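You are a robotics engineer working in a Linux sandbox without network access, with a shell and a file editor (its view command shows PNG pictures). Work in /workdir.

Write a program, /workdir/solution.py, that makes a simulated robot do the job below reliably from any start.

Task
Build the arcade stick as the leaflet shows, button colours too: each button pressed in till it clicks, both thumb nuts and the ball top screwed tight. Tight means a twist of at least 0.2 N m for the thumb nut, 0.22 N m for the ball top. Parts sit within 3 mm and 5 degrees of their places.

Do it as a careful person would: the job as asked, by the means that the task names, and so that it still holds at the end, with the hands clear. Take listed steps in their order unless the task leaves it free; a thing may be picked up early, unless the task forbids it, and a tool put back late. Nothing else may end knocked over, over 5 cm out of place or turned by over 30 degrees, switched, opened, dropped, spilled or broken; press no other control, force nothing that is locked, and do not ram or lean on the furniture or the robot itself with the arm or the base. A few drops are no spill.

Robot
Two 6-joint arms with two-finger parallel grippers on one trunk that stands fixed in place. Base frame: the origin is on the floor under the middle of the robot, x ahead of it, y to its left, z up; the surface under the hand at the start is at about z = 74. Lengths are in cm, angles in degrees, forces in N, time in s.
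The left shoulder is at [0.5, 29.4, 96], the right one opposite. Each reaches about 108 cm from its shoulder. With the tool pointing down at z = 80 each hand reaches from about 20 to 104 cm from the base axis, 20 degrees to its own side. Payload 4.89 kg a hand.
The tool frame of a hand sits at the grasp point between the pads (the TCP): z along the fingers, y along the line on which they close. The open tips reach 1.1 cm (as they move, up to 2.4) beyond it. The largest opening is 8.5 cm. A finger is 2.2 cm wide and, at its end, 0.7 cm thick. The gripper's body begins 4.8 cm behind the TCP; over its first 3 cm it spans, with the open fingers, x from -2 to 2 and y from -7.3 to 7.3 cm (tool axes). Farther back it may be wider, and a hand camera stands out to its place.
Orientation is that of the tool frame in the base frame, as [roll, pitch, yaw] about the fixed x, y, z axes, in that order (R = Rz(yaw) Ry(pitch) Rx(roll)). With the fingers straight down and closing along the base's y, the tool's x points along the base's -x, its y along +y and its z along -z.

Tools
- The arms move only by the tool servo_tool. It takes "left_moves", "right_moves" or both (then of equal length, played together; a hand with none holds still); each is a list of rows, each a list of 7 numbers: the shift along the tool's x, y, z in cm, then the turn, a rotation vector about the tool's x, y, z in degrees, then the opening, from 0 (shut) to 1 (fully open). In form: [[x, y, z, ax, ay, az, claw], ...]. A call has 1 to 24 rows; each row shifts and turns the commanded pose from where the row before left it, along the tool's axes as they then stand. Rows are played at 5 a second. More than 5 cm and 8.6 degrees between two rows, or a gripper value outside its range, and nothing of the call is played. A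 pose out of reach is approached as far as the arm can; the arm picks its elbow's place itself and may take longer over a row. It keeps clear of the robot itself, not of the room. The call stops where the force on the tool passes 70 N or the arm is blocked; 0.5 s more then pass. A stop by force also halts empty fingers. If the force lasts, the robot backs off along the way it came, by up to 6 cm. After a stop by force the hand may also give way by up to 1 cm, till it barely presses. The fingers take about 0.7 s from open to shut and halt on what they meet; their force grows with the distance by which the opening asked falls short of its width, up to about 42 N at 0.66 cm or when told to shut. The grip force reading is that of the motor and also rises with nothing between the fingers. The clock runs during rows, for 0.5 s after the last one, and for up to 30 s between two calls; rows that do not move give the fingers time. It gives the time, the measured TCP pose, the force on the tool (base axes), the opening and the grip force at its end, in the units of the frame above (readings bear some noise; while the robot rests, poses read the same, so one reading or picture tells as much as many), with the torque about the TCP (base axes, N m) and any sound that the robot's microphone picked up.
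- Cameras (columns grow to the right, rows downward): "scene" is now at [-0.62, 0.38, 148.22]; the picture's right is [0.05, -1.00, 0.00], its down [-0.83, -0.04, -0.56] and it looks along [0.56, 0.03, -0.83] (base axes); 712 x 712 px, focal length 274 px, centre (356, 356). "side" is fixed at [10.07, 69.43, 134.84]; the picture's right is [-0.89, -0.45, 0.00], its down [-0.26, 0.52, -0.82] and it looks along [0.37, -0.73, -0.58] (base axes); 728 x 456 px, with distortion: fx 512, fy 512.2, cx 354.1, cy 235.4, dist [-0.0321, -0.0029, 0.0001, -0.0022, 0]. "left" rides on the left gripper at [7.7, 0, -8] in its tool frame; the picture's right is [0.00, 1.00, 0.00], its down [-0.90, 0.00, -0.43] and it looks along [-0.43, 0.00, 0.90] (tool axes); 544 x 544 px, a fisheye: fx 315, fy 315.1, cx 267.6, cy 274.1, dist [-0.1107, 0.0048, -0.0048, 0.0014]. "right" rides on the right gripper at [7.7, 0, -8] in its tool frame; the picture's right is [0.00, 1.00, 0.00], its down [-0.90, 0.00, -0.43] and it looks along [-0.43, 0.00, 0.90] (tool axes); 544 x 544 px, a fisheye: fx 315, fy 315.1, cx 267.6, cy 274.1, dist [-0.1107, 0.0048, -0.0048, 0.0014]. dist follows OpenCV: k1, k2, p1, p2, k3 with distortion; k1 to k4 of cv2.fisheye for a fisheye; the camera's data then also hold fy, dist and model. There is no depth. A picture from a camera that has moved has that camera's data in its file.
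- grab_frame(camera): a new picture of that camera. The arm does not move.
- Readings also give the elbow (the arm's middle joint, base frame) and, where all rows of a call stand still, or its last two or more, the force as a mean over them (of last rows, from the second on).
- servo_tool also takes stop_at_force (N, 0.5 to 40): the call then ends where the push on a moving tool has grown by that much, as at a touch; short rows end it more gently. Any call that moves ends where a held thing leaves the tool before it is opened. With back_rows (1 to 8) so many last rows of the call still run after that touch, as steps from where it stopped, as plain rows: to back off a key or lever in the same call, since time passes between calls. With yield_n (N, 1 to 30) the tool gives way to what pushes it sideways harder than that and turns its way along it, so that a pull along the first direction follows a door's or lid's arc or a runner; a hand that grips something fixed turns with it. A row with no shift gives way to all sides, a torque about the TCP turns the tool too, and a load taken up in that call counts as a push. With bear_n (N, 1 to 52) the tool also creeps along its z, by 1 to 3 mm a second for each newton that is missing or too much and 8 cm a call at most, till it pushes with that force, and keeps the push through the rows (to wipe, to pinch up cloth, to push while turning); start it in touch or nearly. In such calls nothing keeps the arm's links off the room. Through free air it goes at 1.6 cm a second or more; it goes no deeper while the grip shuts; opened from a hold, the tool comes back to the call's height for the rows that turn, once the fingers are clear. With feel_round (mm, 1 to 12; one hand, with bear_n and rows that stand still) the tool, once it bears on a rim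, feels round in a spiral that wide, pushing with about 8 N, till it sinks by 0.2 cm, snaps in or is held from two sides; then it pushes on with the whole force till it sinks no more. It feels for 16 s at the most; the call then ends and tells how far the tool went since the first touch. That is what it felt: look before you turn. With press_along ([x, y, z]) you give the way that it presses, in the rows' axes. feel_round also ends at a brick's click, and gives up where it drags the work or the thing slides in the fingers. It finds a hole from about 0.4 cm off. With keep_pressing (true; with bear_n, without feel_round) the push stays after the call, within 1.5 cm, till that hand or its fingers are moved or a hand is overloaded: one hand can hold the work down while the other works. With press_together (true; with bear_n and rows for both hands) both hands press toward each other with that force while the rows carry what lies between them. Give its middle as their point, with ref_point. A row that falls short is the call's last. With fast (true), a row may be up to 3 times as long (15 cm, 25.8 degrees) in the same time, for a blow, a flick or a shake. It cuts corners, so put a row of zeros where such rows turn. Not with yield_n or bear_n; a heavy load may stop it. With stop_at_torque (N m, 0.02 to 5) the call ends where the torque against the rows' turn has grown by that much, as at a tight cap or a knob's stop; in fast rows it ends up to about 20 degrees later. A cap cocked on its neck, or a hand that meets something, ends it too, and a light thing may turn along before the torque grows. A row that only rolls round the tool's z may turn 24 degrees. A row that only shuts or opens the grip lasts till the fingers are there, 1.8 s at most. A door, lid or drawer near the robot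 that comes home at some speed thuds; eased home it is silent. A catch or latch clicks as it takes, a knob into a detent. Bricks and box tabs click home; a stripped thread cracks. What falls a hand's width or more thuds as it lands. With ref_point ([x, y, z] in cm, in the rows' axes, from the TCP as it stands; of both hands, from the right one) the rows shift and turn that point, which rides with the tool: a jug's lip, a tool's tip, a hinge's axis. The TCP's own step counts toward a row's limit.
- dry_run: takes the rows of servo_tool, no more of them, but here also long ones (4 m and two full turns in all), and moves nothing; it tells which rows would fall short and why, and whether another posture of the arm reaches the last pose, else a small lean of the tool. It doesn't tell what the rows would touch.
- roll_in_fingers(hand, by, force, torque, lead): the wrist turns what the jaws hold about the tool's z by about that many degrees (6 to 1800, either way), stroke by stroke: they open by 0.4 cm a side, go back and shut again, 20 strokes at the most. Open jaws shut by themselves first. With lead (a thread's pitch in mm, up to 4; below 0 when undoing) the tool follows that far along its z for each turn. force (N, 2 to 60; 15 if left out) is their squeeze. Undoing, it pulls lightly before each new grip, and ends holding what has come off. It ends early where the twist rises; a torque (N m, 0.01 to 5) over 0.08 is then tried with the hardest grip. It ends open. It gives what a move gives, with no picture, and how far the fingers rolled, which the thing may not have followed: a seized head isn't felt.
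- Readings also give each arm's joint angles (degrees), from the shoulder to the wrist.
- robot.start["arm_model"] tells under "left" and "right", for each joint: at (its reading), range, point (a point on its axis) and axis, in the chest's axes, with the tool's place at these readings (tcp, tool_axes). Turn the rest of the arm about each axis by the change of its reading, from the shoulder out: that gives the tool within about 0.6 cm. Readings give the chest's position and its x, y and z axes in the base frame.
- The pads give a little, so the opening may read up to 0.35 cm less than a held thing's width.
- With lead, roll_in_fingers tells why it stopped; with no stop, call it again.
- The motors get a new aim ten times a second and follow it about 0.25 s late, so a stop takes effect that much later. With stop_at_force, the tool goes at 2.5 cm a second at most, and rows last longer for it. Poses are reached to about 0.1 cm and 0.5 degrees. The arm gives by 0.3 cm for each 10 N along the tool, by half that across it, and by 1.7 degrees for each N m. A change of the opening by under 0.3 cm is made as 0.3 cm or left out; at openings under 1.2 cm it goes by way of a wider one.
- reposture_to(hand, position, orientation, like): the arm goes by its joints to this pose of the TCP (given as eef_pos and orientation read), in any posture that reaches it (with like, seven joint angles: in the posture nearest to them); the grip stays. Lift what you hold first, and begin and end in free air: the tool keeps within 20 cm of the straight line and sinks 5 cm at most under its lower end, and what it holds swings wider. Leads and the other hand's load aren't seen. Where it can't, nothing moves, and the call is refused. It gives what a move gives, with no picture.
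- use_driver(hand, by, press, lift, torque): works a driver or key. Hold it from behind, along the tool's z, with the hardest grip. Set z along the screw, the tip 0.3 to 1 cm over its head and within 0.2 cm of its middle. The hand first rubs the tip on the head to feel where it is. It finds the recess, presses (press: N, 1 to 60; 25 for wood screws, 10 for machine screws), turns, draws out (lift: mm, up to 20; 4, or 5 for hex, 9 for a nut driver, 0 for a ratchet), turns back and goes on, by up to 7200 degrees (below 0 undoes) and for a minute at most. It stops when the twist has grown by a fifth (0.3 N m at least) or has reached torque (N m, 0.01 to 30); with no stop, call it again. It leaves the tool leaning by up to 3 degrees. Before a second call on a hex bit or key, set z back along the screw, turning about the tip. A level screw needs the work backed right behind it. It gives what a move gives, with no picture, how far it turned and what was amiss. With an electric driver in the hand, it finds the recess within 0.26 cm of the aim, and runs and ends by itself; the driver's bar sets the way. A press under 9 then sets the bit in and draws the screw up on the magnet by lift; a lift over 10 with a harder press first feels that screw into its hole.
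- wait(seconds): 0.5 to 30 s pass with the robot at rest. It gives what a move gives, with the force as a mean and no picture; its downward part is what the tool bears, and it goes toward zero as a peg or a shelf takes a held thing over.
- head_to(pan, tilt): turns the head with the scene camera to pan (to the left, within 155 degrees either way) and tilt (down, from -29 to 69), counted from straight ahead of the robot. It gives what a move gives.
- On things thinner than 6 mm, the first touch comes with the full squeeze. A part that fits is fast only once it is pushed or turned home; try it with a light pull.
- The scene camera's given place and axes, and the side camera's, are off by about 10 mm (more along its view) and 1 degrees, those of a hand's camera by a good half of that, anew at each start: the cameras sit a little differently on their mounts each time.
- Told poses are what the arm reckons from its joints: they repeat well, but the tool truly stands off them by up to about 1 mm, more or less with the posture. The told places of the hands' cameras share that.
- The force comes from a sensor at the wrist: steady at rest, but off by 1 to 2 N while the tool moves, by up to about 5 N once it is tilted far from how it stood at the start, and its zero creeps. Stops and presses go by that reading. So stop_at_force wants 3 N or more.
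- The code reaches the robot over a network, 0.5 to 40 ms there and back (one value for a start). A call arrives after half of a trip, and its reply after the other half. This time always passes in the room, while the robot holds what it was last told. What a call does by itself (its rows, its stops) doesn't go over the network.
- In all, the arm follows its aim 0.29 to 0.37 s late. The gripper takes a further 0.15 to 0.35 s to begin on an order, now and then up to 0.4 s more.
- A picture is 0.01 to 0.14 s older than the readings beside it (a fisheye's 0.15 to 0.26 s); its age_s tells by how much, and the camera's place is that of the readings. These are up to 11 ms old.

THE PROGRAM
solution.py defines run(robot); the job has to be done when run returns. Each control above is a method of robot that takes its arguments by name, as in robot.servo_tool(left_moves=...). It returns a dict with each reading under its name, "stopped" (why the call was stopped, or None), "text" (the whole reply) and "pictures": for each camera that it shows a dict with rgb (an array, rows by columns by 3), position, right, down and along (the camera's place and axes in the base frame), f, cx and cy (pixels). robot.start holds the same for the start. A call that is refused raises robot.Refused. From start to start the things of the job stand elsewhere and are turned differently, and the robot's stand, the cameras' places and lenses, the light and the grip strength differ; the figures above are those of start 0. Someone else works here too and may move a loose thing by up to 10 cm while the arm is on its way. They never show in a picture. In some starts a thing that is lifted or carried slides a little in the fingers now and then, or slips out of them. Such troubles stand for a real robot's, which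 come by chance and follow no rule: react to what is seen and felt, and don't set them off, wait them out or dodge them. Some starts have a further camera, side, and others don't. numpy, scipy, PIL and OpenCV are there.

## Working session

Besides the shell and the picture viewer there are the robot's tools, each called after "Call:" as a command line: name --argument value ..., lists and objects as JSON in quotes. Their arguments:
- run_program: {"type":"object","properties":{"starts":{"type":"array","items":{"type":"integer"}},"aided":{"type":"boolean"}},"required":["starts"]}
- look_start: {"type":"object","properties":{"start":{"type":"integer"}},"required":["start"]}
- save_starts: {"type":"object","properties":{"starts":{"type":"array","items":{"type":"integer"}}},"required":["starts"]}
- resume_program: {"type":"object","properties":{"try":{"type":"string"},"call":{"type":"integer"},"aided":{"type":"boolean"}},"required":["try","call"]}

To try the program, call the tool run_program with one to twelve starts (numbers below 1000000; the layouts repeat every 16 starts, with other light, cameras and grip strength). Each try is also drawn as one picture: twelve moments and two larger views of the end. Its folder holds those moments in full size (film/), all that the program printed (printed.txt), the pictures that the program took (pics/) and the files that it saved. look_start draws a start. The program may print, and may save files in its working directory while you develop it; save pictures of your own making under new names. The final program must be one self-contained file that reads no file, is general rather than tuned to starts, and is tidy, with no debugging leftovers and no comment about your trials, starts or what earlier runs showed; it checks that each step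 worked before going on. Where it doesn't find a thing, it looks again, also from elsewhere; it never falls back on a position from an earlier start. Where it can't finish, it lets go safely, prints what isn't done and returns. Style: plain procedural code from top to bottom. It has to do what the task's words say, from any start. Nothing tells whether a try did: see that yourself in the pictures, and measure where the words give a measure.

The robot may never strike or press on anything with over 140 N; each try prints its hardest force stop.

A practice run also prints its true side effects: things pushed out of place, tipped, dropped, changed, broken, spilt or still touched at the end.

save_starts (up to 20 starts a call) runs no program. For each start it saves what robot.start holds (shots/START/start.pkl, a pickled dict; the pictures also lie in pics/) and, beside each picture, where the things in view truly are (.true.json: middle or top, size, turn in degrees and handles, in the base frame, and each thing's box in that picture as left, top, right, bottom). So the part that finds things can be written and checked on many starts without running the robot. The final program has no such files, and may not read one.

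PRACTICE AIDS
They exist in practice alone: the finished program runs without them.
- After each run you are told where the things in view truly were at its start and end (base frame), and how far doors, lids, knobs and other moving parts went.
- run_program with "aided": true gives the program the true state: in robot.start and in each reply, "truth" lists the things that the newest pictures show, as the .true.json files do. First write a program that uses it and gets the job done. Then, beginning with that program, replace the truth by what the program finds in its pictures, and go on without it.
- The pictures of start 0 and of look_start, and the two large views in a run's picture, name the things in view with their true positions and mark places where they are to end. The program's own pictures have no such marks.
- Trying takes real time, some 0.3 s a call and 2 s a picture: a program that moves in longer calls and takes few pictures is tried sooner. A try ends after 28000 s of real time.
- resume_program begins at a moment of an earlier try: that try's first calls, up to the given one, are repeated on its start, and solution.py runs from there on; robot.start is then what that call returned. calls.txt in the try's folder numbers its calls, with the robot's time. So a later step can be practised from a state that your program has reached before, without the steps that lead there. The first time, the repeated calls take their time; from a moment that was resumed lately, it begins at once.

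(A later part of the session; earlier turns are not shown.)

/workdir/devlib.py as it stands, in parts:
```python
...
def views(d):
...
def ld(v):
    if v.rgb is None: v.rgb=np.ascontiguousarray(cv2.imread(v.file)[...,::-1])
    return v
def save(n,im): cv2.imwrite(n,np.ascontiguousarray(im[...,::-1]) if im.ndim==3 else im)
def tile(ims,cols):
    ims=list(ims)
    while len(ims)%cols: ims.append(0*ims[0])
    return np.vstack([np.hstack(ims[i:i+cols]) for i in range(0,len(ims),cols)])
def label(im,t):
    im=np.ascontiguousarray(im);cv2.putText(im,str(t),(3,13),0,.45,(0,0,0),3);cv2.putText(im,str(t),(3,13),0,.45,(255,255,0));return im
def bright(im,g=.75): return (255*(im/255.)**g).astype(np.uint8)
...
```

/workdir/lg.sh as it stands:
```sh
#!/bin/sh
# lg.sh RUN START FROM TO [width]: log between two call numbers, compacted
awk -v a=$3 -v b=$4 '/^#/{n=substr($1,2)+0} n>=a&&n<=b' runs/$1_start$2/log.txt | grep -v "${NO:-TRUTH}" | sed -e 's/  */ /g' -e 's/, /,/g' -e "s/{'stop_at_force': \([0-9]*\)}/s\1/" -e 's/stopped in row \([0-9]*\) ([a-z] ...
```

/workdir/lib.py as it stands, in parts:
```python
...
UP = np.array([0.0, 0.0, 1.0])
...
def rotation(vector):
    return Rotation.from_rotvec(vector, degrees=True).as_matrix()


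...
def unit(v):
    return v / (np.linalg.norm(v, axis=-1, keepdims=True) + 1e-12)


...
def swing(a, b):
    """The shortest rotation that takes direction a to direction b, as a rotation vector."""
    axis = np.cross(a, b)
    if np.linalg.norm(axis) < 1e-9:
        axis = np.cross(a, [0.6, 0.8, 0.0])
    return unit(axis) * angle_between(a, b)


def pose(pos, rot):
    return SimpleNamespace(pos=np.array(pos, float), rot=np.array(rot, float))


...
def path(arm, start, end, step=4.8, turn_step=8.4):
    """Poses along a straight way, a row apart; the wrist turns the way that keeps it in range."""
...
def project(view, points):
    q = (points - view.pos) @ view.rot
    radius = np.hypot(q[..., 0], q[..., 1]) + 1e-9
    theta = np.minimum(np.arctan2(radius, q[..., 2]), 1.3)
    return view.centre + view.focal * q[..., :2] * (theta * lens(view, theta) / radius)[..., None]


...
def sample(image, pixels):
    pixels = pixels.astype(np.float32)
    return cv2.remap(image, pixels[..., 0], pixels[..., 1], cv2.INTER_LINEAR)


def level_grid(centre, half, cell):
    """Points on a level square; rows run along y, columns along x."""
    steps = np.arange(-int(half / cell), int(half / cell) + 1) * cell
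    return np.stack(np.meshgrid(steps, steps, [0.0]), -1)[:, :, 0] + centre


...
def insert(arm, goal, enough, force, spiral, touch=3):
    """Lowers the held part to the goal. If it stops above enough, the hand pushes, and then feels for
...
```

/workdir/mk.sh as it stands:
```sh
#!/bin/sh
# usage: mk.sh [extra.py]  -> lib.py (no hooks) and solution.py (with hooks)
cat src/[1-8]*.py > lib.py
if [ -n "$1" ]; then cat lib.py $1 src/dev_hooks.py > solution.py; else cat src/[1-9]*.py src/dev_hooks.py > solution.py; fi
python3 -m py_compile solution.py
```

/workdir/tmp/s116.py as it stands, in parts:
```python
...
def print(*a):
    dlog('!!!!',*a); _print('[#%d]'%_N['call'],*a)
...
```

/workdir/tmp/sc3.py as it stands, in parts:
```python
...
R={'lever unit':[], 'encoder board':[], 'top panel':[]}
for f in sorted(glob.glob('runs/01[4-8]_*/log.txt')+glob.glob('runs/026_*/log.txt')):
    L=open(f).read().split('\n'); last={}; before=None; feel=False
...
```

```bash
cd /workdir; NO=XX ./lg.sh 028 130 780 960 250 | grep -v " dry "
```

```text
#780 1498 R move<travel<look_closely [34.6,-19.86,86.77] y-128 g 8.51 0.1 
#781 pic 146 look_closely<find_round<fetch_round
#782 1500 R move<travel<look_closely [34.63,-19.86,86.57] y161 Tz -0.02 g 8.51 0.0 
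#783 pic 147 look_closely<find_round<fetch_round
 = recognise <find_round want red near [ 34.6 -19.9]: red ball top [34.64,-19.87,76.24] rv[0.0,-0.0,0.0] sup 1.00 n85 tilt 0 1.3s
 = find_hole <settle [0.2678911 0.35921317 0.89398001]
 = choose_grip <stand_up [34.38,-20.22,78.12] rv[-75.3,150.0,8.8] gap 4.9 room 1.59 cost 0.0
#785 1505 R move<travel<grasp [34.34,-20.17,85.61] [-179.8,13.3,-126.5] Tz 0.05 g 4.93 0.0 
#786 1509 R feel_down<grasp<stand_up s5 [34.37,-20.24,78.07] [-179.9,13.3,-126.5] Tz 0.04 g 4.93 0.0 
#787 1511 R set_gap<grasp<stand_up [34.37,-20.24,78.08] [-179.8,13.3,-126.5] Tz 0.06 g 3.37 22.4 
 TRUTH ball top [34.6,-19.9,76.2] y-109 t151
 = work_spot <stand_up (array([38.3454608 ,0.13785223,74.63288859]),np.float64(89.64444215297573))
#789 1515 R move<travel<carry [38.38,1.49,83.31] y-90 g 3.37 22.4 
 TRUTH ball top [38.4,1.4,81.4] y-70 t138
#790 1518 R move<travel<carry [38.3,1.51,79.09] [180.0,-49.8,-90.4] F [-0.2,-0.9,-2.9] Tz -0.05 g 3.37 23.1 
 TRUTH ball top [38.3,0.0,77.9] y5 t88
#791 1520 R feel_down<put_down<stand_up s3 [38.32,1.47,77.5] [180.0,-49.8,-90.4] F [-0.7,-1.2,-2.0] Tz 0.04 g 3.37 22.8 TOUCH11
 TRUTH ball top [38.3,0.0,76.3] y5 t88
#792 1522 R set_gap<release<put_down [38.31,1.47,77.5] [180.0,-49.8,-90.4] F [-0.4,-1.3,-2.8] g 4.88 0.0 
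 TRUTH ball top [38.3,0.2,76.3] y27 t82
#793 1523 R move<release<put_down [38.4,1.51,86.59] [180.0,-49.8,-90.4] F [-0.1,-1.2,-3.0] Tz -0.05 g 4.88 0.0 
#795 1526 R move<travel<look_closely [38.26,0.11,86.64] y-106 g 8.51 0.0 
#796 pic 148 look_closely<find_round<fetch_round
#797 1528 R move<travel<look_closely [38.25,0.1,86.64] y-176 g 8.51 0.0 
#798 pic 149 look_closely<find_round<fetch_round
 = recognise <find_round want red near [38.3 0.5]: red ball top [38.28,0.3,76.34] rv[0.0,0.0,0.0] sup 0.99 n88 tilt 0 1.3s
#800 1534 R move<travel<find_hole [37.81,4.14,84.55] [179.9,22.1,98.1] Tz -0.06 g 8.51 0.2 
#801 pic 150 find_hole<settle<find_round
#803 1539 R move<travel<find_hole [34.34,0.46,84.57] [-180.0,22.0,178.2] Tz 0.03 g 8.51 0.0 
#804 pic 151 find_hole<settle<find_round
#806 1543 R move<travel<find_hole [37.5,-3.49,84.6] [180.0,22.2,-101.7] Tz 0.08 g 8.51 0.0 
#807 pic 152 find_hole<settle<find_round
#809 1548 R move<travel<find_hole [41.87,-1.17,84.55] [179.9,22.0,-21.8] g 8.51 0.0 
#810 pic 153 find_hole<settle<find_round
 = find_hole <settle None
 = choose_grip <fetch_round [38.28,0.3,77.82] rv[61.6,-169.1,-0.0] gap 4.9 room 4.07 cost 0.0
#813 1553 R move<travel<grasp [38.21,0.31,85.63] y-140 Tz -0.02 g 4.93 0.1 
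#814 1557 R feel_down<grasp<fetch_round s5 [38.31,0.35,77.76] y-140 g 4.93 0.1 
#815 1559 R set_gap<grasp<fetch_round [38.31,0.35,77.75] y-140 g 3.43 22.3 
 TRUTH ball top [38.3,0.3,76.3] y20 t83
#816 1563 R move<travel<carry [55.54,17.5,87.81] y179 g 3.43 22.5 
 TRUTH ball top [55.4,17.5,86.4] y-21 t84
#817 pic 154 line_up<screw_on<<lambda>
 = fit_flat <see_panel top panel [55.9,10.07,79.69] rv[0.0,0.0,-90.4] sup 0.78 n93 d[-0.0,0.04,-0.02]
 = fit_held <line_up [55.46,17.54,86.34] rv[0.1,41.7,0.2] sup 0.94 n17 d[-0.02,0.04,-0.02]
#818 1564 R move<line_up<screw_on [55.47,17.52,87.06] y179 g 3.43 22.9 
 TRUTH ball top [55.4,17.4,85.6] y-21 t84
#819 1566 R feel_down<insert<screw_on s3 [55.48,17.48,86.54] y179 g 3.43 22.6 TOUCH6
 TRUTH ball top [55.4,17.4,85.1] y-21 t84
#820 1567 R press<push<insert {'bear_n': 6,'press_along': [-0.00042024423772270254,-0.0022342628918302376,0.9999974157287161]} [55.48,17.49,86.52] y179 F [0.5,-0.9,6.6] Tz -0.02 g 3.43 22.8 
 TRUTH ball top [55.4,17.5,85.1] y-21 t84
#821 1569 R press<push<insert {'bear_n': 6,'press_along': [-0.00042024423772270254,-0.0022342628918302376,0.9999974157287161]} [55.5,17.5,86.52] y179 F [0.5,-1.0,6.9] Tz -0.02 g 3.43 22.8 
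#822 1586 R press<insert<screw_on {'bear_n': 6,'press_along': [-0.00042024423772270254,-0.0022342628918302376,0.9999974157287161],'feel_round': 2} [55.4,17.38,86.52] y178 F [1.2,-2.1,5.9] g 3.43 22.8 the right tool went since the first touch: [-0.09,
 TRUTH ball top [55.3,17.3,85.1] y-21 t83
#823 1587 R relax<insert<screw_on [55.27,17.37,86.53] y179 g 3.43 22.7 
 TRUTH ball top [55.2,17.3,85.1] y-21 t84
#824 1588 R relax<insert<screw_on [55.29,17.37,86.52] y179 F [1.4,-0.6,2.5] g 3.43 22.6 
 TRUTH ball top [55.2,17.3,85.1] y-21 t83
#825 1589 R press<push<insert {'bear_n': 6,'press_along': [0.001745328365898309,-0.00349064609865885,0.9999923845803574]} [55.3,17.38,86.51] y179 F [0.9,-0.9,6.6] g 3.43 22.9 
#826 1590 R press<push<insert {'bear_n': 6,'press_along': [0.001745328365898309,-0.00349064609865885,0.9999923845803574]} [55.31,17.4,86.51] y179 F [0.4,-1.2,6.4] g 3.43 22.4 
 TRUTH ball top [55.2,17.4,85.1] y-21 t83
!!!! ball top: the ball top did not go in
#827 1595 R move<travel<carry [38.16,0.3,79.49] y-140 g 3.43 22.9 
 TRUTH ball top [38.1,0.2,78.0] y19 t83
#828 1597 R feel_down<put_down<recover s3 [38.13,0.29,77.74] y-140 g 3.43 22.9 TOUCH11
 TRUTH ball top [38.1,0.2,76.3] y19 t83
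#829 1599 R set_gap<release<put_down [38.13,0.29,77.74] y-140 g 4.93 0.0 
 TRUTH ball top [38.0,0.2,76.3] y26 t82
#830 1600 R move<release<put_down [38.18,0.3,86.58] y-140 Tz -0.02 g 4.93 0.1 
#830 STEP screw_on ['ball top','red',array([-7.45265771,-0.5389315 ])]
#832 1602 R move<travel<look_closely [38.09,0.31,86.67] y-106 Tz -0.02 g 8.51 0.0 
#833 pic 155 look_closely<find_round<fetch_round
#834 1605 R move<travel<look_closely [38.04,0.25,86.62] y-176 g 8.51 0.1 
#835 pic 156 look_closely<find_round<fetch_round
 = recognise <find_round want red near [38.1 0.5]: red ball top [38.01,0.33,76.29] rv[0.0,0.0,0.0] sup 1.00 n87 tilt 0 1.4s
#837 1611 R move<travel<find_hole [37.36,4.18,84.55] [-179.8,21.7,98.5] Tz -0.06 g 8.51 0.0 
#838 pic 157 find_hole<settle<find_round
#840 1616 R move<travel<find_hole [34.13,0.43,84.59] [180.0,21.9,178.6] Tz 0.03 g 8.51 0.1 
#841 pic 158 find_hole<settle<find_round
#843 1620 R move<travel<find_hole [37.22,-3.5,84.6] [-180.0,22.1,-101.9] Tz 0.1 g 8.51 0.0 
#844 pic 159 find_hole<settle<find_round
#846 1624 R move<travel<find_hole [41.63,-1.12,84.56] [180.0,22.0,-21.5] g 8.51 0.0 
#847 pic 160 find_hole<settle<find_round
 = find_hole <settle None
 = choose_grip <fetch_round [38.01,0.33,77.82] rv[61.6,-169.1,-0.0] gap 4.9 room 4.30 cost 0.0
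#850 1630 R move<travel<grasp [38.04,0.33,85.64] y-140 g 4.93 0.1 
#851 1634 R feel_down<grasp<fetch_round s5 [38.05,0.35,77.76] y-140 g 4.93 0.0 
#852 1635 R set_gap<grasp<fetch_round [38.04,0.35,77.75] y-140 g 3.43 22.4 
 TRUTH ball top [38.0,0.3,76.3] y22 t83
#853 1639 R move<travel<carry [55.46,17.53,87.7] y179 g 3.43 22.6 
 TRUTH ball top [55.4,17.5,86.2] y-19 t83
#854 pic 161 line_up<screw_on<<lambda>
 = fit_flat <see_panel top panel [55.88,10.06,79.68] rv[0.0,0.0,-90.4] sup 0.78 n92 d[-0.02,-0.01,-0.03]
 = fit_held <line_up [55.38,17.56,86.26] rv[0.2,42.5,0.1] sup 0.80 n16 d[-0.04,0.03,0.01]
#855 1640 R move<line_up<screw_on [55.46,17.42,87.01] y179 g 3.43 22.8 
 TRUTH ball top [55.4,17.4,85.6] y-19 t83
#856 1642 R feel_down<insert<screw_on s3 [55.45,17.45,86.55] y179 Tz 0.02 g 3.43 22.9 TOUCH5
 TRUTH ball top [55.4,17.4,85.1] y-19 t83
#857 1643 R press<push<insert {'bear_n': 6,'press_along': [-0.002234878990356497,-0.0018144122076499867,0.9999958566035356]} [55.46,17.46,86.54] y179 F [0.5,-1.1,6.5] Tz 0.02 g 3.43 23.0 
#858 1645 R press<push<insert {'bear_n': 6,'press_along': [-0.002234878990356497,-0.0018144122076499867,0.9999958566035356]} [55.47,17.47,86.54] y179 F [0.4,-1.2,6.3] Tz 0.02 g 3.43 22.4 
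#859 1662 R press<insert<screw_on {'bear_n': 6,'press_along': [-0.002234878990356497,-0.0018144122076499867,0.9999958566035356],'feel_round': 2} [55.33,17.34,86.5] y178 F [3.0,-1.6,6.1] g 3.43 23.2 the right tool went since the first touch: [-0.14,-0
 TRUTH lever unit [55.4,17.6,79.3] y90 t0; shaft sleeve [55.4,17.6,80.8] y-138 t180; ball top [55.3,17.3,85.1] y-20 t83
#860 1663 R relax<insert<screw_on [55.23,17.34,86.52] y179 g 3.43 23.3 
 TRUTH ball top [55.2,17.3,85.1] y-18 t83
#861 1664 R relax<insert<screw_on [55.23,17.34,86.52] y179 g 3.43 22.5 
#862 1665 R press<push<insert {'bear_n': 6,'press_along': [-0.006981260297961552,-1.2246741164581576e-16,0.9999756307053949]} [55.24,17.35,86.51] y179 F [0.4,-0.8,6.3] g 3.43 22.1 
 TRUTH lever unit [55.5,17.6,79.3] y90 t0; ball top [55.2,17.3,85.1] y-19 t83
#863 1666 R press<push<insert {'bear_n': 6,'press_along': [-0.006981260297961552,-1.2246741164581576e-16,0.9999756307053949]} [55.26,17.36,86.51] y179 F [1.3,-0.7,4.2] g 3.43 22.7 
!!!! ball top: the ball top did not go in
#864 1670 R move<travel<carry [38.06,0.34,79.29] y-139 g 3.43 22.9 
 TRUTH ball top [38.0,0.3,77.8] y21 t83
#865 1673 R feel_down<put_down<recover s3 [38.09,0.36,77.73] y-139 g 3.43 22.3 TOUCH10
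 TRUTH ball top [38.0,0.3,76.3] y21 t83
#866 1674 R set_gap<release<put_down [38.09,0.36,77.73] y-139 g 4.93 0.1 
 TRUTH ball top [38.0,0.3,76.3] y26 t82
#867 1676 R move<release<put_down [38.09,0.33,86.6] y-139 g 4.93 0.1 
#867 STEP screw_on ['ball top','red',array([-7.45265771,-0.5389315 ])]
#869 1678 R move<travel<look_closely [37.98,0.32,86.59] y-106 g 8.51 0.1 
#870 pic 162 look_closely<find_round<fetch_round
#871 1680 R move<travel<look_closely [37.98,0.33,86.6] y-176 g 8.51 0.0 
#872 pic 163 look_closely<find_round<fetch_round
 = recognise <find_round want red near [38.1 0.5]: red ball top [38.01,0.43,76.27] rv[0.0,0.0,0.0] sup 0.99 n86 tilt 0 1.2s
#874 1686 R move<travel<find_hole [37.43,4.31,84.61] [-179.9,22.0,98.6] Tz -0.06 g 8.51 0.1 
#875 pic 164 find_hole<settle<find_round
#877 1690 R move<travel<find_hole [34.12,0.55,84.56] [179.8,21.9,178.5] F [2.2,-1.2,0.4] Tz 0.03 g 8.51 0.0 
#878 pic 165 find_hole<settle<find_round
#880 1695 R move<travel<find_hole [37.23,-3.45,84.61] [180.0,22.0,-101.6] Tz 0.1 g 8.51 0.0 
#881 pic 166 find_hole<settle<find_round
#883 1699 R move<travel<find_hole [41.61,-0.98,84.56] [179.6,22.0,-21.7] Tz -0.03 g 8.51 0.1 
#884 pic 167 find_hole<settle<find_round
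 = find_hole <settle None
 = choose_grip <fetch_round [38.01,0.43,77.82] rv[61.6,-169.1,-0.0] gap 4.9 room 4.23 cost 0.0
#887 1705 R move<travel<grasp [38.06,0.46,85.57] y-140 g 4.93 0.2 
#888 1708 R feel_down<grasp<fetch_round s5 [38.08,0.42,77.87] y-140 g 4.93 0.1 
#889 1710 R set_gap<grasp<fetch_round [38.07,0.42,77.86] y-140 g 3.43 23.1 
#890 1714 R move<travel<carry [55.45,17.48,88.04] y179 g 3.43 22.5 
 TRUTH ball top [55.3,17.4,86.5] y-18 t83
#891 pic 168 line_up<screw_on<<lambda>
 = fit_flat <see_panel top panel [55.9,10.07,79.7] rv[0.0,0.0,-90.4] sup 0.79 n95 d[0.02,0.01,-0.01]
 = fit_held <line_up [55.33,17.51,86.46] rv[-0.2,0.1,-0.0] sup 0.78 n29 d[-0.08,0.03,-0.02]
#892 1716 R move<line_up<screw_on [55.55,17.46,87.16] y179 g 3.43 23.1 
 TRUTH ball top [55.4,17.4,85.6] y-17 t83
#893 1717 R feel_down<insert<screw_on s3 [55.53,17.46,86.64] y179 g 3.43 22.9 TOUCH5
 TRUTH ball top [55.4,17.4,85.1] y-17 t83
#894 1719 R press<push<insert {'bear_n': 6,'press_along': [6.45100168639904e-07,-0.0011175934635707478,0.9999993754920221]} [55.54,17.47,86.63] y179 F [0.6,-1.8,6.8] g 3.43 23.0 
 TRUTH ball top [55.4,17.4,85.1] y-18 t83
#895 1720 R press<push<insert {'bear_n': 6,'press_along': [6.45100168639904e-07,-0.0011175934635707478,0.9999993754920221]} [55.55,17.48,86.63] y179 F [0.6,-1.6,6.4] g 3.43 22.7 
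#896 1737 R press<insert<screw_on {'bear_n': 6,'press_along': [6.45100168639904e-07,-0.0011175934635707478,0.9999993754920221],'feel_round': 2} [55.47,17.36,86.65] y178 F [2.7,-1.4,5.8] Tz -0.02 g 3.43 22.9 the right tool went since the first touch: 
 TRUTH ball top [55.4,17.3,85.1] y-18 t83
#897 1738 R relax<insert<screw_on [55.36,17.37,86.65] y179 F [2.0,-1.0,2.8] g 3.43 22.9 
 TRUTH ball top [55.2,17.3,85.1] y-17 t82
#898 1739 R relax<insert<screw_on [55.35,17.37,86.66] y179 g 3.43 22.6 
#899 1740 R press<push<insert {'bear_n': 6,'press_along': [-0.003490651415223732,-1.2246402351402674e-16,0.9999939076577903]} [55.36,17.38,86.65] y179 F [0.7,-1.5,6.5] g 3.43 22.8 
 TRUTH ball top [55.3,17.3,85.1] y-17 t82
#900 1742 R press<push<insert {'bear_n': 6,'press_along': [-0.003490651415223732,-1.2246402351402674e-16,0.9999939076577903]} [55.37,17.39,86.65] y179 F [0.7,-1.1,4.5] g 3.43 22.7 
 TRUTH ball top [55.3,17.4,85.1] y-17 t82
!!!! ball top: the ball top did not go in
#901 1746 R move<travel<carry [38.09,0.42,79.23] y-140 g 3.43 22.9 
 TRUTH ball top [38.0,0.3,77.7] y22 t83
#902 1748 R feel_down<put_down<recover s3 [38.09,0.43,77.85] y-140 g 3.43 22.2 TOUCH10
 TRUTH ball top [38.0,0.4,76.3] y22 t83
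#903 1750 R set_gap<release<put_down [38.08,0.43,77.85] y-140 g 4.93 0.0 
 TRUTH ball top [38.0,0.4,76.3] y26 t82
#904 1751 R move<release<put_down [38.07,0.43,86.59] y-140 Tz -0.02 g 4.93 0.1 
#904 STEP screw_on ['ball top','red',array([-7.45265771,-0.5389315 ])]
#906 1753 R move<travel<look_closely [37.98,0.35,86.62] y-106 g 8.51 0.2 
#907 pic 169 look_closely<find_round<fetch_round
#908 1756 R move<travel<look_closely [37.98,0.34,86.62] y-176 g 8.51 0.0 
#909 pic 170 look_closely<find_round<fetch_round
 = recognise <find_round want red near [38.1 0.6]: red ball top [37.96,0.46,76.28] rv[0.0,0.0,0.0] sup 0.99 n87 tilt 0 1.4s
#911 1762 R move<travel<find_hole [37.38,4.31,84.54] [179.8,22.2,98.4] Tz -0.06 g 8.51 0.1 
#912 pic 171 find_hole<settle<find_round
 = find_hole <settle [-0.03149884 0.98832218 -0.14908752]
 = choose_grip <stand_up [37.99,-0.47,77.92] rv[-112.3,108.8,30.1] gap 4.9 room 2.44 cost 0.0
#914 1768 R move<travel<grasp [37.89,0.47,85.64] [169.2,17.2,-121.7] Tz 0.04 g 4.93 0.1 
#915 1769 R move<travel<grasp [37.97,-0.43,85.64] [-179.9,30.1,-88.1] Tz 0.07 g 4.93 0.1 
#916 1773 R feel_down<grasp<stand_up s5 [38.0,-0.39,77.89] [180.0,30.1,-88.2] F [1.1,-0.6,2.0] Tz 0.09 g 4.93 0.1 
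#917 1776 R set_gap<grasp<stand_up [38.0,-0.4,77.88] [180.0,30.1,-88.2] F [1.0,-0.6,2.1] Tz 0.09 g 3.41 22.8 
 TRUTH ball top [37.9,0.4,76.3] y26 t82
 = work_spot <stand_up (array([38.3206299 ,0.20732679,74.601254 ]),np.float64(89.5648700971225))
#919 1778 R move<travel<carry [38.35,1.67,82.42] y-90 Tz -0.02 g 3.41 22.7 
 TRUTH ball top [38.3,1.6,80.6] y65 t52
#920 1781 R move<travel<carry [38.37,1.69,78.84] [179.9,-51.4,-90.6] F [-0.8,-1.5,-3.5] Tz 0.05 g 3.41 22.2 
 TRUTH ball top [38.3,0.2,77.8] y74 t3
#921 1784 R feel_down<put_down<stand_up s3 [38.39,1.7,77.34] [179.9,-51.4,-90.5] Tz 0.04 g 3.41 22.5 TOUCH10
 TRUTH ball top [38.4,0.2,76.3] y74 t3
#922 1785 R set_gap<release<put_down [38.39,1.69,77.34] [179.9,-51.4,-90.5] F [-0.4,-1.5,-2.6] g 4.88 0.1 
 TRUTH ball top [38.4,0.2,76.3] y74 t0
#923 1787 R move<release<put_down [38.42,1.72,86.6] [179.9,-51.4,-90.5] F [-0.7,-1.4,-3.2] g 4.88 0.1 
#925 1789 R move<travel<look_closely [38.28,0.25,86.63] y-107 g 8.47 0.0 
#926 pic 172 look_closely<find_round<fetch_round
#927 1792 R move<travel<look_closely [38.35,0.23,86.61] y-176 g 8.47 0.0 
#928 pic 173 look_closely<find_round<fetch_round
 = recognise <find_round want red near [38.5 0.4]: red ball top [38.44,0.28,76.3] rv[-0.0,0.0,0.0] sup 0.97 n85 tilt 0 1.3s
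#930 1798 R move<travel<find_hole [37.95,4.17,84.59] [-180.0,21.8,98.2] Tz -0.08 g 8.47 0.0 
#931 pic 174 find_hole<settle<find_round
#933 1802 R move<travel<find_hole [34.5,0.45,84.59] [179.9,21.9,177.7] Tz 0.05 g 8.47 0.1 
#934 pic 175 find_hole<settle<find_round
#936 1807 R move<travel<find_hole [37.66,-3.52,84.59] [180.0,22.2,-102.0] Tz 0.08 g 8.47 0.0 
#937 pic 176 find_hole<settle<find_round
#939 1811 R move<travel<find_hole [42.05,-1.18,84.55] [179.8,22.0,-22.1] g 8.47 0.0 
#940 pic 177 find_hole<settle<find_round
 = find_hole <settle None 1.0s
 = choose_grip <fetch_round [38.44,0.28,77.82] rv[61.6,-169.1,-0.0] gap 4.9 room 3.96 cost 0.0
#943 1816 R move<travel<grasp [38.46,0.27,85.6] y-139 Tz -0.02 g 4.88 0.0 
#944 1820 R feel_down<grasp<fetch_round s5 [38.42,0.29,77.78] y-139 g 4.88 0.1 
#945 1822 R set_gap<grasp<fetch_round [38.42,0.28,77.78] y-139 g 3.48 22.7 
 TRUTH ball top [38.4,0.3,76.3] y74 t1
#946 1826 R move<travel<carry [55.41,17.56,87.76] y179 g 3.48 22.5 
 TRUTH ball top [55.4,17.5,86.2] y33 t0
#947 pic 178 line_up<screw_on<<lambda>
 = fit_flat <see_panel top panel [55.9,10.06,79.71] rv[0.0,-0.0,-90.4] sup 0.79 n93 d[0.01,-0.02,-0.01]
 = fit_held <line_up [55.35,17.59,86.26] rv[0.0,0.1,-0.0] sup 0.74 n28 d[-0.06,0.03,-0.02]
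#948 1827 R move<line_up<screw_on [55.4,17.56,87.17] y179 g 3.48 22.5 
 TRUTH ball top [55.4,17.5,85.6] y33 t0
#949 1829 R feel_down<insert<screw_on s3 [55.45,17.51,86.2] y179 Tz 0.02 g 3.48 22.2 TOUCH7
 TRUTH lever unit [55.4,17.5,79.4] y90 t0; shaft sleeve [55.4,17.5,80.8] y-139 t180; ball top [55.4,17.5,84.7] y33 t0
 = insert <screw_on 84.70 goal 84.30 enough 84.90
#950 1830 R press<screw_on<<lambda> {'bear_n': 6,'press_along': [-0.0011151604897397937,0.003350919157357138,0.9999937638594969]} [55.45,17.54,86.19] y179 F [0.2,-0.9,6.7] g 3.48 22.3 
#951 1899 R screw_on<<lambda> {'by': 1800,'force': 15,'torque': 0.3,'lead': 1.0} [55.47,17.53,86.01] [-180.0,-0.6,70.6] g 5.13 0.0 fingers rolled: 1010.0 | strokes: 7
 TRUTH lever unit [55.5,17.5,79.3] y89 t0; ball top [55.5,17.5,84.4] y105 t0
#952 1900 R move<grip_again<screw_on [55.37,17.55,86.01] y70 g 4.8 0.0 
#953 1902 R feel_down<grip_again<screw_on s5 [55.4,17.57,85.53] y70 g 4.8 0.0 
#954 1904 R set_gap<grip_again<screw_on [55.41,17.58,85.54] y70 Tz 0.02 g 3.43 22.8 
 TRUTH lever unit [55.4,17.6,79.4] y90 t0; ball top [55.4,17.6,84.4] y106 t0
#955 1970 R screw_on<<lambda> {'by': 1800,'force': 15,'torque': 0.3,'lead': 1.0} [55.49,17.54,85.43] y71 g 5.08 0.1 fingers rolled: 900.0 | strokes: 6
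 TRUTH ball top [55.5,17.5,84.2] y-72 t0
#956 1972 R move<grip_again<screw_on [55.38,17.54,85.54] y71 g 4.8 0.1 
#957 1972 R feel_down<grip_again<screw_on s5 [55.38,17.54,85.54] y71 g 4.8 0.1 
#958 1974 R set_gap<grip_again<screw_on [55.4,17.54,85.55] y70 F [1.5,-0.8,2.7] g 3.43 22.9 
 TRUTH ball top [55.4,17.6,84.2] y-71 t0
#959 2025 R screw_on<<lambda> {'by': 1800,'force': 15,'torque': 0.3,'lead': 1.0} [55.56,17.52,85.57] y162 g 5.08 0.1 fingers rolled: 488.0 | strokes: 5 | stopped: the twist at the wrist rose to the torque asked for
 TRUTH lever unit [55.5,17.5,79.3] y91 t0; ball top [55.5,17.5,84.0] y149 t0
#960 2026 R set_gap<release<screw_on [55.56,17.52,85.57] y162 Tz -0.02 g 4.69 0.1 
```

```bash
cd /workdir; cat devlib.py; cat src/30_camera.py
```

```text
import pickle,json,glob,os,numpy as np,cv2
from types import SimpleNamespace
def views(d):
    metas=[(f,json.load(open(f))) for f in sorted(glob.glob(d+'/pics/*.json')) if 'true' not in f and not os.path.basename(f).startswith('000') and ('left' in f or 'right' in f)]
    out={};f=open(d+'/views.pk','rb');k=0
    while True:
        try: v=pickle.load(f)
        except EOFError: break
        for n in('told','tool'): v[n]=SimpleNamespace(**v[n])
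        for j in range(k,len(metas)):
            if np.allclose(metas[j][1]['position'],v['told'].pos,atol=2e-3):
                v['file']=metas[j][0][:-4]+'png';k=j+1;break
        else: continue
        out[v['id']]=SimpleNamespace(**v)
    return out
def ld(v):
    if v.rgb is None: v.rgb=np.ascontiguousarray(cv2.imread(v.file)[...,::-1])
    return v
def save(n,im): cv2.imwrite(n,np.ascontiguousarray(im[...,::-1]) if im.ndim==3 else im)
def tile(ims,cols):
    ims=list(ims)
    while len(ims)%cols: ims.append(0*ims[0])
    return np.vstack([np.hstack(ims[i:i+cols]) for i in range(0,len(ims),cols)])
def label(im,t):
    im=np.ascontiguousarray(im);cv2.putText(im,str(t),(3,13),0,.45,(0,0,0),3);cv2.putText(im,str(t),(3,13),0,.45,(255,255,0));return im
def bright(im,g=.75): return (255*(im/255.)**g).astype(np.uint8)
if __name__=='__main__':
    import sys
    V=views(sys.argv[1]);cols=int(sys.argv[2]);sc=float(sys.argv[3]);b=list(map(int,sys.argv[4].split(',')))
    save('tmp/a.png',tile([label(cv2.resize(bright(ld(V[int(i)]).rgb[::-1,::-1][b[1]:b[3],b[0]:b[2]]),None,fx=sc,fy=sc,interpolation=cv2.INTER_CUBIC),i) for i in sys.argv[5:]],cols))
# ---------------------------------------------------------------- pictures

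def mounted(view, mount):
    """The view with the camera's told place corrected for how it sits on its mount."""
    corrected = SimpleNamespace(**vars(view))
    corrected.pos = view.told.pos + view.told.rot @ mount[:3]
    corrected.rot = view.told.rot @ rotation(mount[3:])
    return corrected


def look(arm):
    picture = arm.robot.grab_frame(camera=arm.side)["pictures"][arm.side]
    told = pose(picture["position"], np.transpose([picture["right"], picture["down"], picture["along"]]))
    view = SimpleNamespace(rgb=np.asarray(picture["rgb"], np.uint8), told=told, dist=picture["dist"],
                           focal=np.array([picture["f"], picture["fy"]]),
                           centre=np.array([picture["cx"], picture["cy"]]),
                           tool=tool_pose(arm), gap=reading(arm, "finger_gap"))
    return mounted(view, arm.mount)


def viewpoint(target, distance, yaw, pitch=0.0):
    """The tool pose that puts the target in the middle of the hand's picture."""
    rot = tool_rotation(yaw, pitch)
    return pose(target - rot @ (CAMERA_LOOK * distance + CAMERA_PLACE), rot)


def lens(view, theta):
    k, t = view.dist, theta * theta
    return 1 + t * (k[0] + t * (k[1] + t * (k[2] + t * k[3])))


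def project(view, points):
    q = (points - view.pos) @ view.rot
    radius = np.hypot(q[..., 0], q[..., 1]) + 1e-9
    theta = np.minimum(np.arctan2(radius, q[..., 2]), 1.3)
    return view.centre + view.focal * q[..., :2] * (theta * lens(view, theta) / radius)[..., None]


def rays(view, pixels):
    q = (np.asarray(pixels, float) - view.centre) / view.focal
    theta = bent = np.linalg.norm(q, axis=-1)
    for _ in range(10):
        theta = bent / lens(view, theta)
    return np.concatenate([unit(q) * np.sin(theta)[..., None], np.cos(theta)[..., None]], -1) @ view.rot.T


def on_level(view, pixels, z):
    direction = rays(view, pixels)
    return view.pos + direction * ((z - view.pos[2]) / np.minimum(direction[..., 2], -0.05))[..., None]


def in_picture(view, pixels):
    size = np.array(view.rgb.shape[1::-1])
    inside = np.all((pixels > 4) & (pixels < size - 5), axis=-1)
    return inside & (np.linalg.norm((pixels - view.centre) / view.focal, axis=-1) < 0.87)


def sample(image, pixels):
    pixels = pixels.astype(np.float32)
    return cv2.remap(image, pixels[..., 0], pixels[..., 1], cv2.INTER_LINEAR)


def level_grid(centre, half, cell):
    """Points on a level square; rows run along y, columns along x."""
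    steps = np.arange(-int(half / cell), int(half / cell) + 1) * cell
    return np.stack(np.meshgrid(steps, steps, [0.0]), -1)[:, :, 0] + centre


# ---------------------------------------------------------------- finding things by their edges
# An outline is a list of edge points; each row holds the point, the direction in which one
# leaves the face there, the edge's tangent, and whether the face is brighter (1) or darker (-1)
# than what lies beyond, or either (0).

def outline_rows(points, outward, polarity):
    return np.column_stack([points, outward, np.cross(UP, outward), np.full(len(points), polarity)])


def circle(x, y, z, radius, polarity, hole=False):
    a = np.linspace(0, 2 * np.pi, int(14 + 18 * radius), endpoint=False)
    radial = np.column_stack([np.cos(a), np.sin(a), 0 * a])
    return outline_rows([x, y, z] + radius * radial, -radial if hole else radial, polarity)


def rectangle(x, y, z, half_x, half_y, polarity, spacing=0.3):
    sides = []
    for outward, distance, length in [((1, 0), half_x, half_y), ((-1, 0), half_x, half_y),
                                      ((0, 1), half_y, half_x), ((0, -1), half_y, half_x)]:
        outward = np.array([*outward, 0.0])
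        along = np.linspace(0.15 - length, length - 0.15, int(2 * length / spacing) + 1)[:, None]
        points = [x, y, z] + distance * outward + along * np.cross(UP, outward)
        sides.append(outline_rows(points, np.tile(outward, (len(points), 1)), polarity))
    return np.vstack(sides)


def projected_edges(view, edges, frame):
    """The edge points in the picture, their outward normals there, and which of them are in sight."""
    points = edges[:, :3] @ frame.rot.T + frame.pos
    pixels = project(view, points)
    normals = unit(project(view, points + 0.01 * edges[:, 6:9] @ frame.rot.T) - pixels)[:, ::-1] * [1, -1]
    outward = project(view, points + 0.01 * edges[:, 3:6] @ frame.rot.T) - pixels
    normals *= np.where((outward * normals).sum(1) < 0, -1, 1)[:, None]
    return pixels, normals, in_picture(view, pixels) & ~behind_hand(view, points)


def edge_field(image):
    """Edge direction at each pixel as a complex number of twice its angle; weak edges count less."""
    image = cv2.GaussianBlur(image.astype(np.float32), (0, 0), 0.8)
    gx, gy = (cv2.Sobel(image, cv2.CV_32F, *order, scale=1 / 8) for order in ((1, 0), (0, 1)))
    weight = 1 / ((gx ** 2 + gy ** 2).sum(2) + 40)
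    real, imaginary = (cv2.GaussianBlur(f.sum(2) * weight, (0, 0), 0.8) for f in (gx ** 2 - gy ** 2, 2 * gx * gy))
    return real + 1j * imaginary


def edge_offsets(view, pixels, normals, polarity, reach):
    """For each pixel, how far along its normal the best step in colour lies, and how high it is."""
    steps = np.arange(-reach - 1.5, reach + 1.6, 0.5)
    line, image = pixels[:, None] + steps[:, None] * normals[:, None], view.rgb.astype(np.float32)
    profile = np.mean([sample(image, line + normals[:, None, ::-1] * [aside, -aside]) for aside in (-1, 0, 1)], 0)

    def rise(values):
        change = values[:, :-4] - values[:, 4:]
        return np.where(polarity[:, None] == 0, np.sqrt((change ** 2).mean(2)), polarity[:, None] * change.mean(2))

    height = rise(profile)
    score = height if reach > 2 else rise((profile / 255) ** 2.2)     # blur is even only in linear light
    best = score[:, 1:-1].argmax(1) + 1
    rows = np.arange(len(best))
    before, peak, after = score[rows, best - 1], score[rows, best], score[rows, best + 1]
    fine = np.clip(0.5 * (before - after) / np.minimum(before - 2 * peak + after, -1e-9), -1, 1)
    return steps[best + 2] + 0.5 * fine, np.where(peak >= np.maximum(before, after), height[rows, best], 0)


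def fit_edges(views, edges_of, start, spread, reaches, contrast=8):
    """Refines a pose till its edges lie on those of the pictures. spread tells how far each of
    x, y, z and the three turns may be off. The result's support is the share of edges found."""
    change, stiffness = np.zeros(6), 1 / np.maximum(np.array(spread, float), 1e-3) ** 2
    for reach in reaches:
        frame, matches = nudged(start, change), []
        for view in views:
            edges = edges_of(view, frame)
            pixels, normals, seen = projected_edges(view, edges, frame)
            if seen.any():
                offset, height = edge_offsets(view, pixels[seen], normals[seen], edges[seen, 9], reach)
                goal = (pixels[seen] * normals[seen]).sum(1) + offset
                matches.append((view, edges[seen, :3], normals[seen], goal, height > contrast))
        if not matches:
            return SimpleNamespace(pos=start.pos, rot=start.rot, support=0.0, count=0)

        def misses(trial):
            f = nudged(start, trial)
            return np.concatenate([(project(v, p @ f.rot.T + f.pos) * n).sum(1) - g for v, p, n, g, _ in matches])

        found = np.concatenate([m[4] for m in matches])
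        miss = misses(change)
        slopes = np.column_stack([(misses(change + 0.01 * e) - miss) / 0.01 for e in np.eye(6)])
        step, scale = np.zeros(6), max(0.4, reach / 4)
        for _ in range(6):
            weighted = slopes.T * (found / (1 + ((miss + slopes @ step) / scale) ** 2) / (3 * scale) ** 2)
            step = -np.linalg.solve(weighted @ slopes + np.diag(stiffness), weighted @ miss + stiffness * change)
        change = change + step
    frame = nudged(start, change)
    good = found & (np.abs(misses(change)) < 1.0)
    return SimpleNamespace(pos=frame.pos, rot=frame.rot, support=good.mean(), count=int(good.sum()))


def match_outline(view, outline, plane, reach, turns, cell, barred=None):
    """Searches the plane of a pose for a flat outline, but not at the places for which barred holds.
    Returns the best poses, the best first."""
    margin = int(np.linalg.norm(outline[:, :2], axis=1).max() / cell) + 1
    grid = level_grid(np.zeros(3), reach + margin * cell, cell) @ plane.rot.T + plane.pos
    pixels = project(view, grid)
    field = edge_field(sample(view.rgb, pixels)) * in_picture(view, pixels)
    if barred:
        field[barred(grid)] = 0
    found = []
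    for turn in turns:
        points, normals = outline[:, :3] @ spin(turn).T, outline[:, 3:6] @ spin(turn).T
        cells = tuple((np.round(points[:, 1::-1] / cell).astype(int) + margin).T)
        kernel = np.zeros((2 * margin + 1, 2 * margin + 1), complex)
        np.add.at(kernel, cells, (normals[:, :2] @ [1, 1j]) ** 2)
        score = sum(cv2.matchTemplate(np.float32(part(field)), np.float32(part(kernel)), cv2.TM_CCORR)
                    for part in (np.real, np.imag))
        _, best, _, (column, row) = cv2.minMaxLoc(score)
        found.append((best, pose(grid[row + margin, column + margin], plane.rot @ spin(turn))))
    poses = []
    for _, new in sorted(found, key=lambda f: -f[0]):
        if all(np.linalg.norm(new.pos - p.pos) > 1.5 or angle_between(new.rot[:, 0], p.rot[:, 0]) > 20 for p in poses):
            poses.append(new)
    return poses[:5]


def hand_boxes(gap):
    """The hand as boxes in the tool frame, each given by two opposite corners."""
    tip, half = tip_reach(gap), gap / 2
    boxes = []
    for s in (1, -1):
        boxes += [((-1.12, s * half, tip - 2.0), (1.12, s * (half + 0.75), tip)),
                  ((-1.12, s * half, tip - 3.8), (1.12, s * (half + 1.4), tip - 2.0)),
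                  ((-1.9, s * max(half - 0.1, 0), tip - 5.6), (1.9, s * (half + 3.2), tip - 3.8)),
                  ((-2.0, s * min(half, 1.0 + half / 2), -6.0), (2.0, s * 7.3, tip - 5.6))]
    return np.array(boxes + [((-2.0, -7.3, -7.8), (2.0, 7.3, -4.8))])


def behind_hand(view, points):
    """Which of the points the hand hides from its own camera."""
    eye = (view.pos - view.tool.pos) @ view.tool.rot
    sight = (points - view.pos) @ view.tool.rot
    ends = (hand_boxes(view.gap)[:, :, None] - eye) / np.where(np.abs(sight) < 1e-6, 1e-6, sight)
    enter, leave = ends.min(1).max(2), ends.max(1).min(2)
    return ((enter < leave + 0.012) & (enter > 0) & (enter < 1)).any(0)
```

```bash
cd /workdir; ./mk.sh; cat > tmp/h1.py <<'E'
import sys; sys.path.insert(0,'/workdir')
from lib import *
from devlib import *
V=views('runs/028_start130')
ims=[]
for i in [148,149,150,151,152,153,157,158,159,160,164,165,166,167,171,174]:
    v=ld(V[i]); ball=pose([38.28,0.3,76.34] if i<155 else [38.0,0.4,76.3],np.eye(3))
    p=project(v,ball.pos).astype(int)
    im=v.rgb[p[1]-50:p[1]+50,p[0]-50:p[0]+50][::-1,::-1]
    flat = level_grid([0, 0, 0], 1, 0.04).reshape(-1, 3)
    flat = flat[np.linalg.norm(flat, axis=1) < 0.94]
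    flat[:, 2] = np.sqrt(1 - (flat ** 2).sum(1))
    directions = flat @ rotation(swing(UP, v.pos - ball.pos)).T
    red = sample(v.rgb[..., 0], project(v, ball.pos + 1.7 * directions)[None])[0] + 10.0
    apart = np.degrees(np.arccos(np.clip(directions @ directions.T, -1, 1)))
    spot, ring = apart < 8, (apart > 16) & (apart < 26)
    darkness = (ring @ red / ring.sum(1)) / (spot @ red / spot.sum(1))
    print(i,darkness.max().round(2),directions[darkness.argmax()].round(2),'eye',unit(v.pos-ball.pos).round(2))
    ims.append(label(cv2.resize(bright(im),None,fx=3,fy=3,interpolation=cv2.INTER_CUBIC),'%d %.2f'%(i,darkness.max())))
save('tmp/a.png',tile(ims,4))
E
./py tmp/h1.py
```

```text
148 1.38 [-0.32 -0.95  0.06] eye [-0.13 -0.39  0.91]
149 1.45 [-0.7  -0.69  0.19] eye [-0.41 -0.02  0.91]
150 1.89 [ 0.01  0.99 -0.15] eye [-0.09  0.75  0.65]
151 1.71 [-0.96 -0.07 -0.28] eye [-0.76  0.04  0.65]
152 1.56 [-0.48 -0.86 -0.19] eye [-0.16 -0.74  0.65]
153 1.7 [ 0.95  0.23 -0.2 ] eye [ 0.7  -0.29  0.65]
157 1.84 [ 0.    1.   -0.08] eye [-0.11  0.75  0.66]
158 1.71 [-0.93 -0.28 -0.25] eye [-0.75  0.03  0.66]
159 1.65 [-0.08 -0.98 -0.21] eye [-0.16 -0.74  0.65]
160 1.7 [ 0.97  0.15 -0.2 ] eye [ 0.7  -0.29  0.65]
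164 1.73 [ 0.01  0.99 -0.14] eye [-0.1   0.75  0.65]
165 1.85 [-0.95 -0.19 -0.23] eye [-0.75  0.03  0.65]
166 1.58 [-0.48 -0.86 -0.19] eye [-0.16 -0.74  0.66]
167 1.68 [ 0.9  -0.32 -0.29] eye [ 0.7  -0.28  0.66]
171 2.05 [-0.02  0.98 -0.21] eye [-0.11  0.75  0.65]
174 1.96 [-0.7   0.71 -0.1 ] eye [-0.07  0.75  0.66]
```

View /workdir/tmp/a.png

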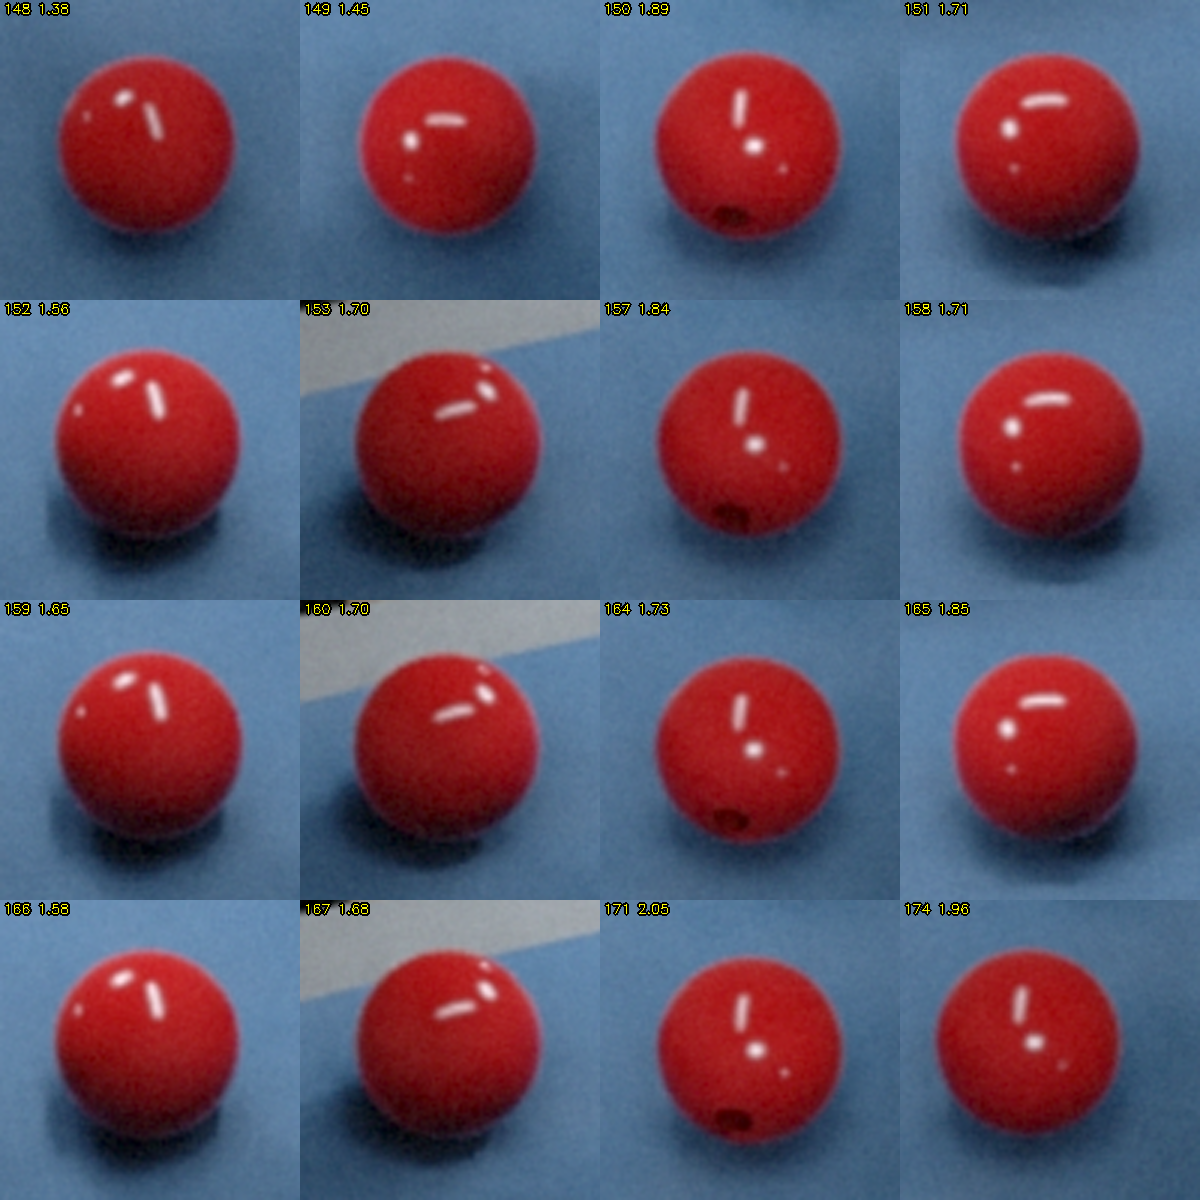

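```bash
cd /workdir; cat > tmp/h2.py <<'E'
import sys,re; sys.path.insert(0,'/workdir')
from lib import *
from devlib import *
data=[]
for d in sorted(glob.glob('runs/0*')):
    if not os.path.exists(d+'/log.txt') or not os.path.exists(d+'/views.pk'): continue
    L=open(d+'/log.txt').read().split('\n')
    if not any('red ball top' in l for l in L): continue
    try: V=views(d)
    except Exception as e: print(d,e); continue
    last=[];cur=None;tilt=None
    for l in L:
        m=re.search(r'ball top \[[^\]]*\] y(-?\d+) t(\d+)',l)
        if m and 'TRUTH' in l: tilt=int(m.group(2))
        m=re.search(r'pic (\d+) (\w+)',l)
        if m:
            if m.group(2)=='look_closely': last=(last+[int(m.group(1))])[-2:]
            if m.group(2)=='find_hole' and cur is not None: ids=[int(m.group(1))]
            else: continue
        else:
            m=re.search(r'recognise.*red ball top (\[[^\]]*\])',l)
            if not m: continue
            cur=np.array(eval(m.group(1))); ids=last
        for i in ids:
            if i in V:
                v=SimpleNamespace(**vars(ld(V[i])));V[i].rgb=None
                p=project(v,cur).astype(int)
                if p.min()<50 or p.max()>490: continue
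                v.rgb=v.rgb[p[1]-50:p[1]+50,p[0]-50:p[0]+50].copy(); v.centre=v.centre-(p-50); v.truth=None
                data.append((d[5:].replace('start',''),i,v,cur,tilt))
print(len(data))
pickle.dump(data,open('tmp/balls.pk','wb'))
E
./py tmp/h2.py
```

```text
442
```

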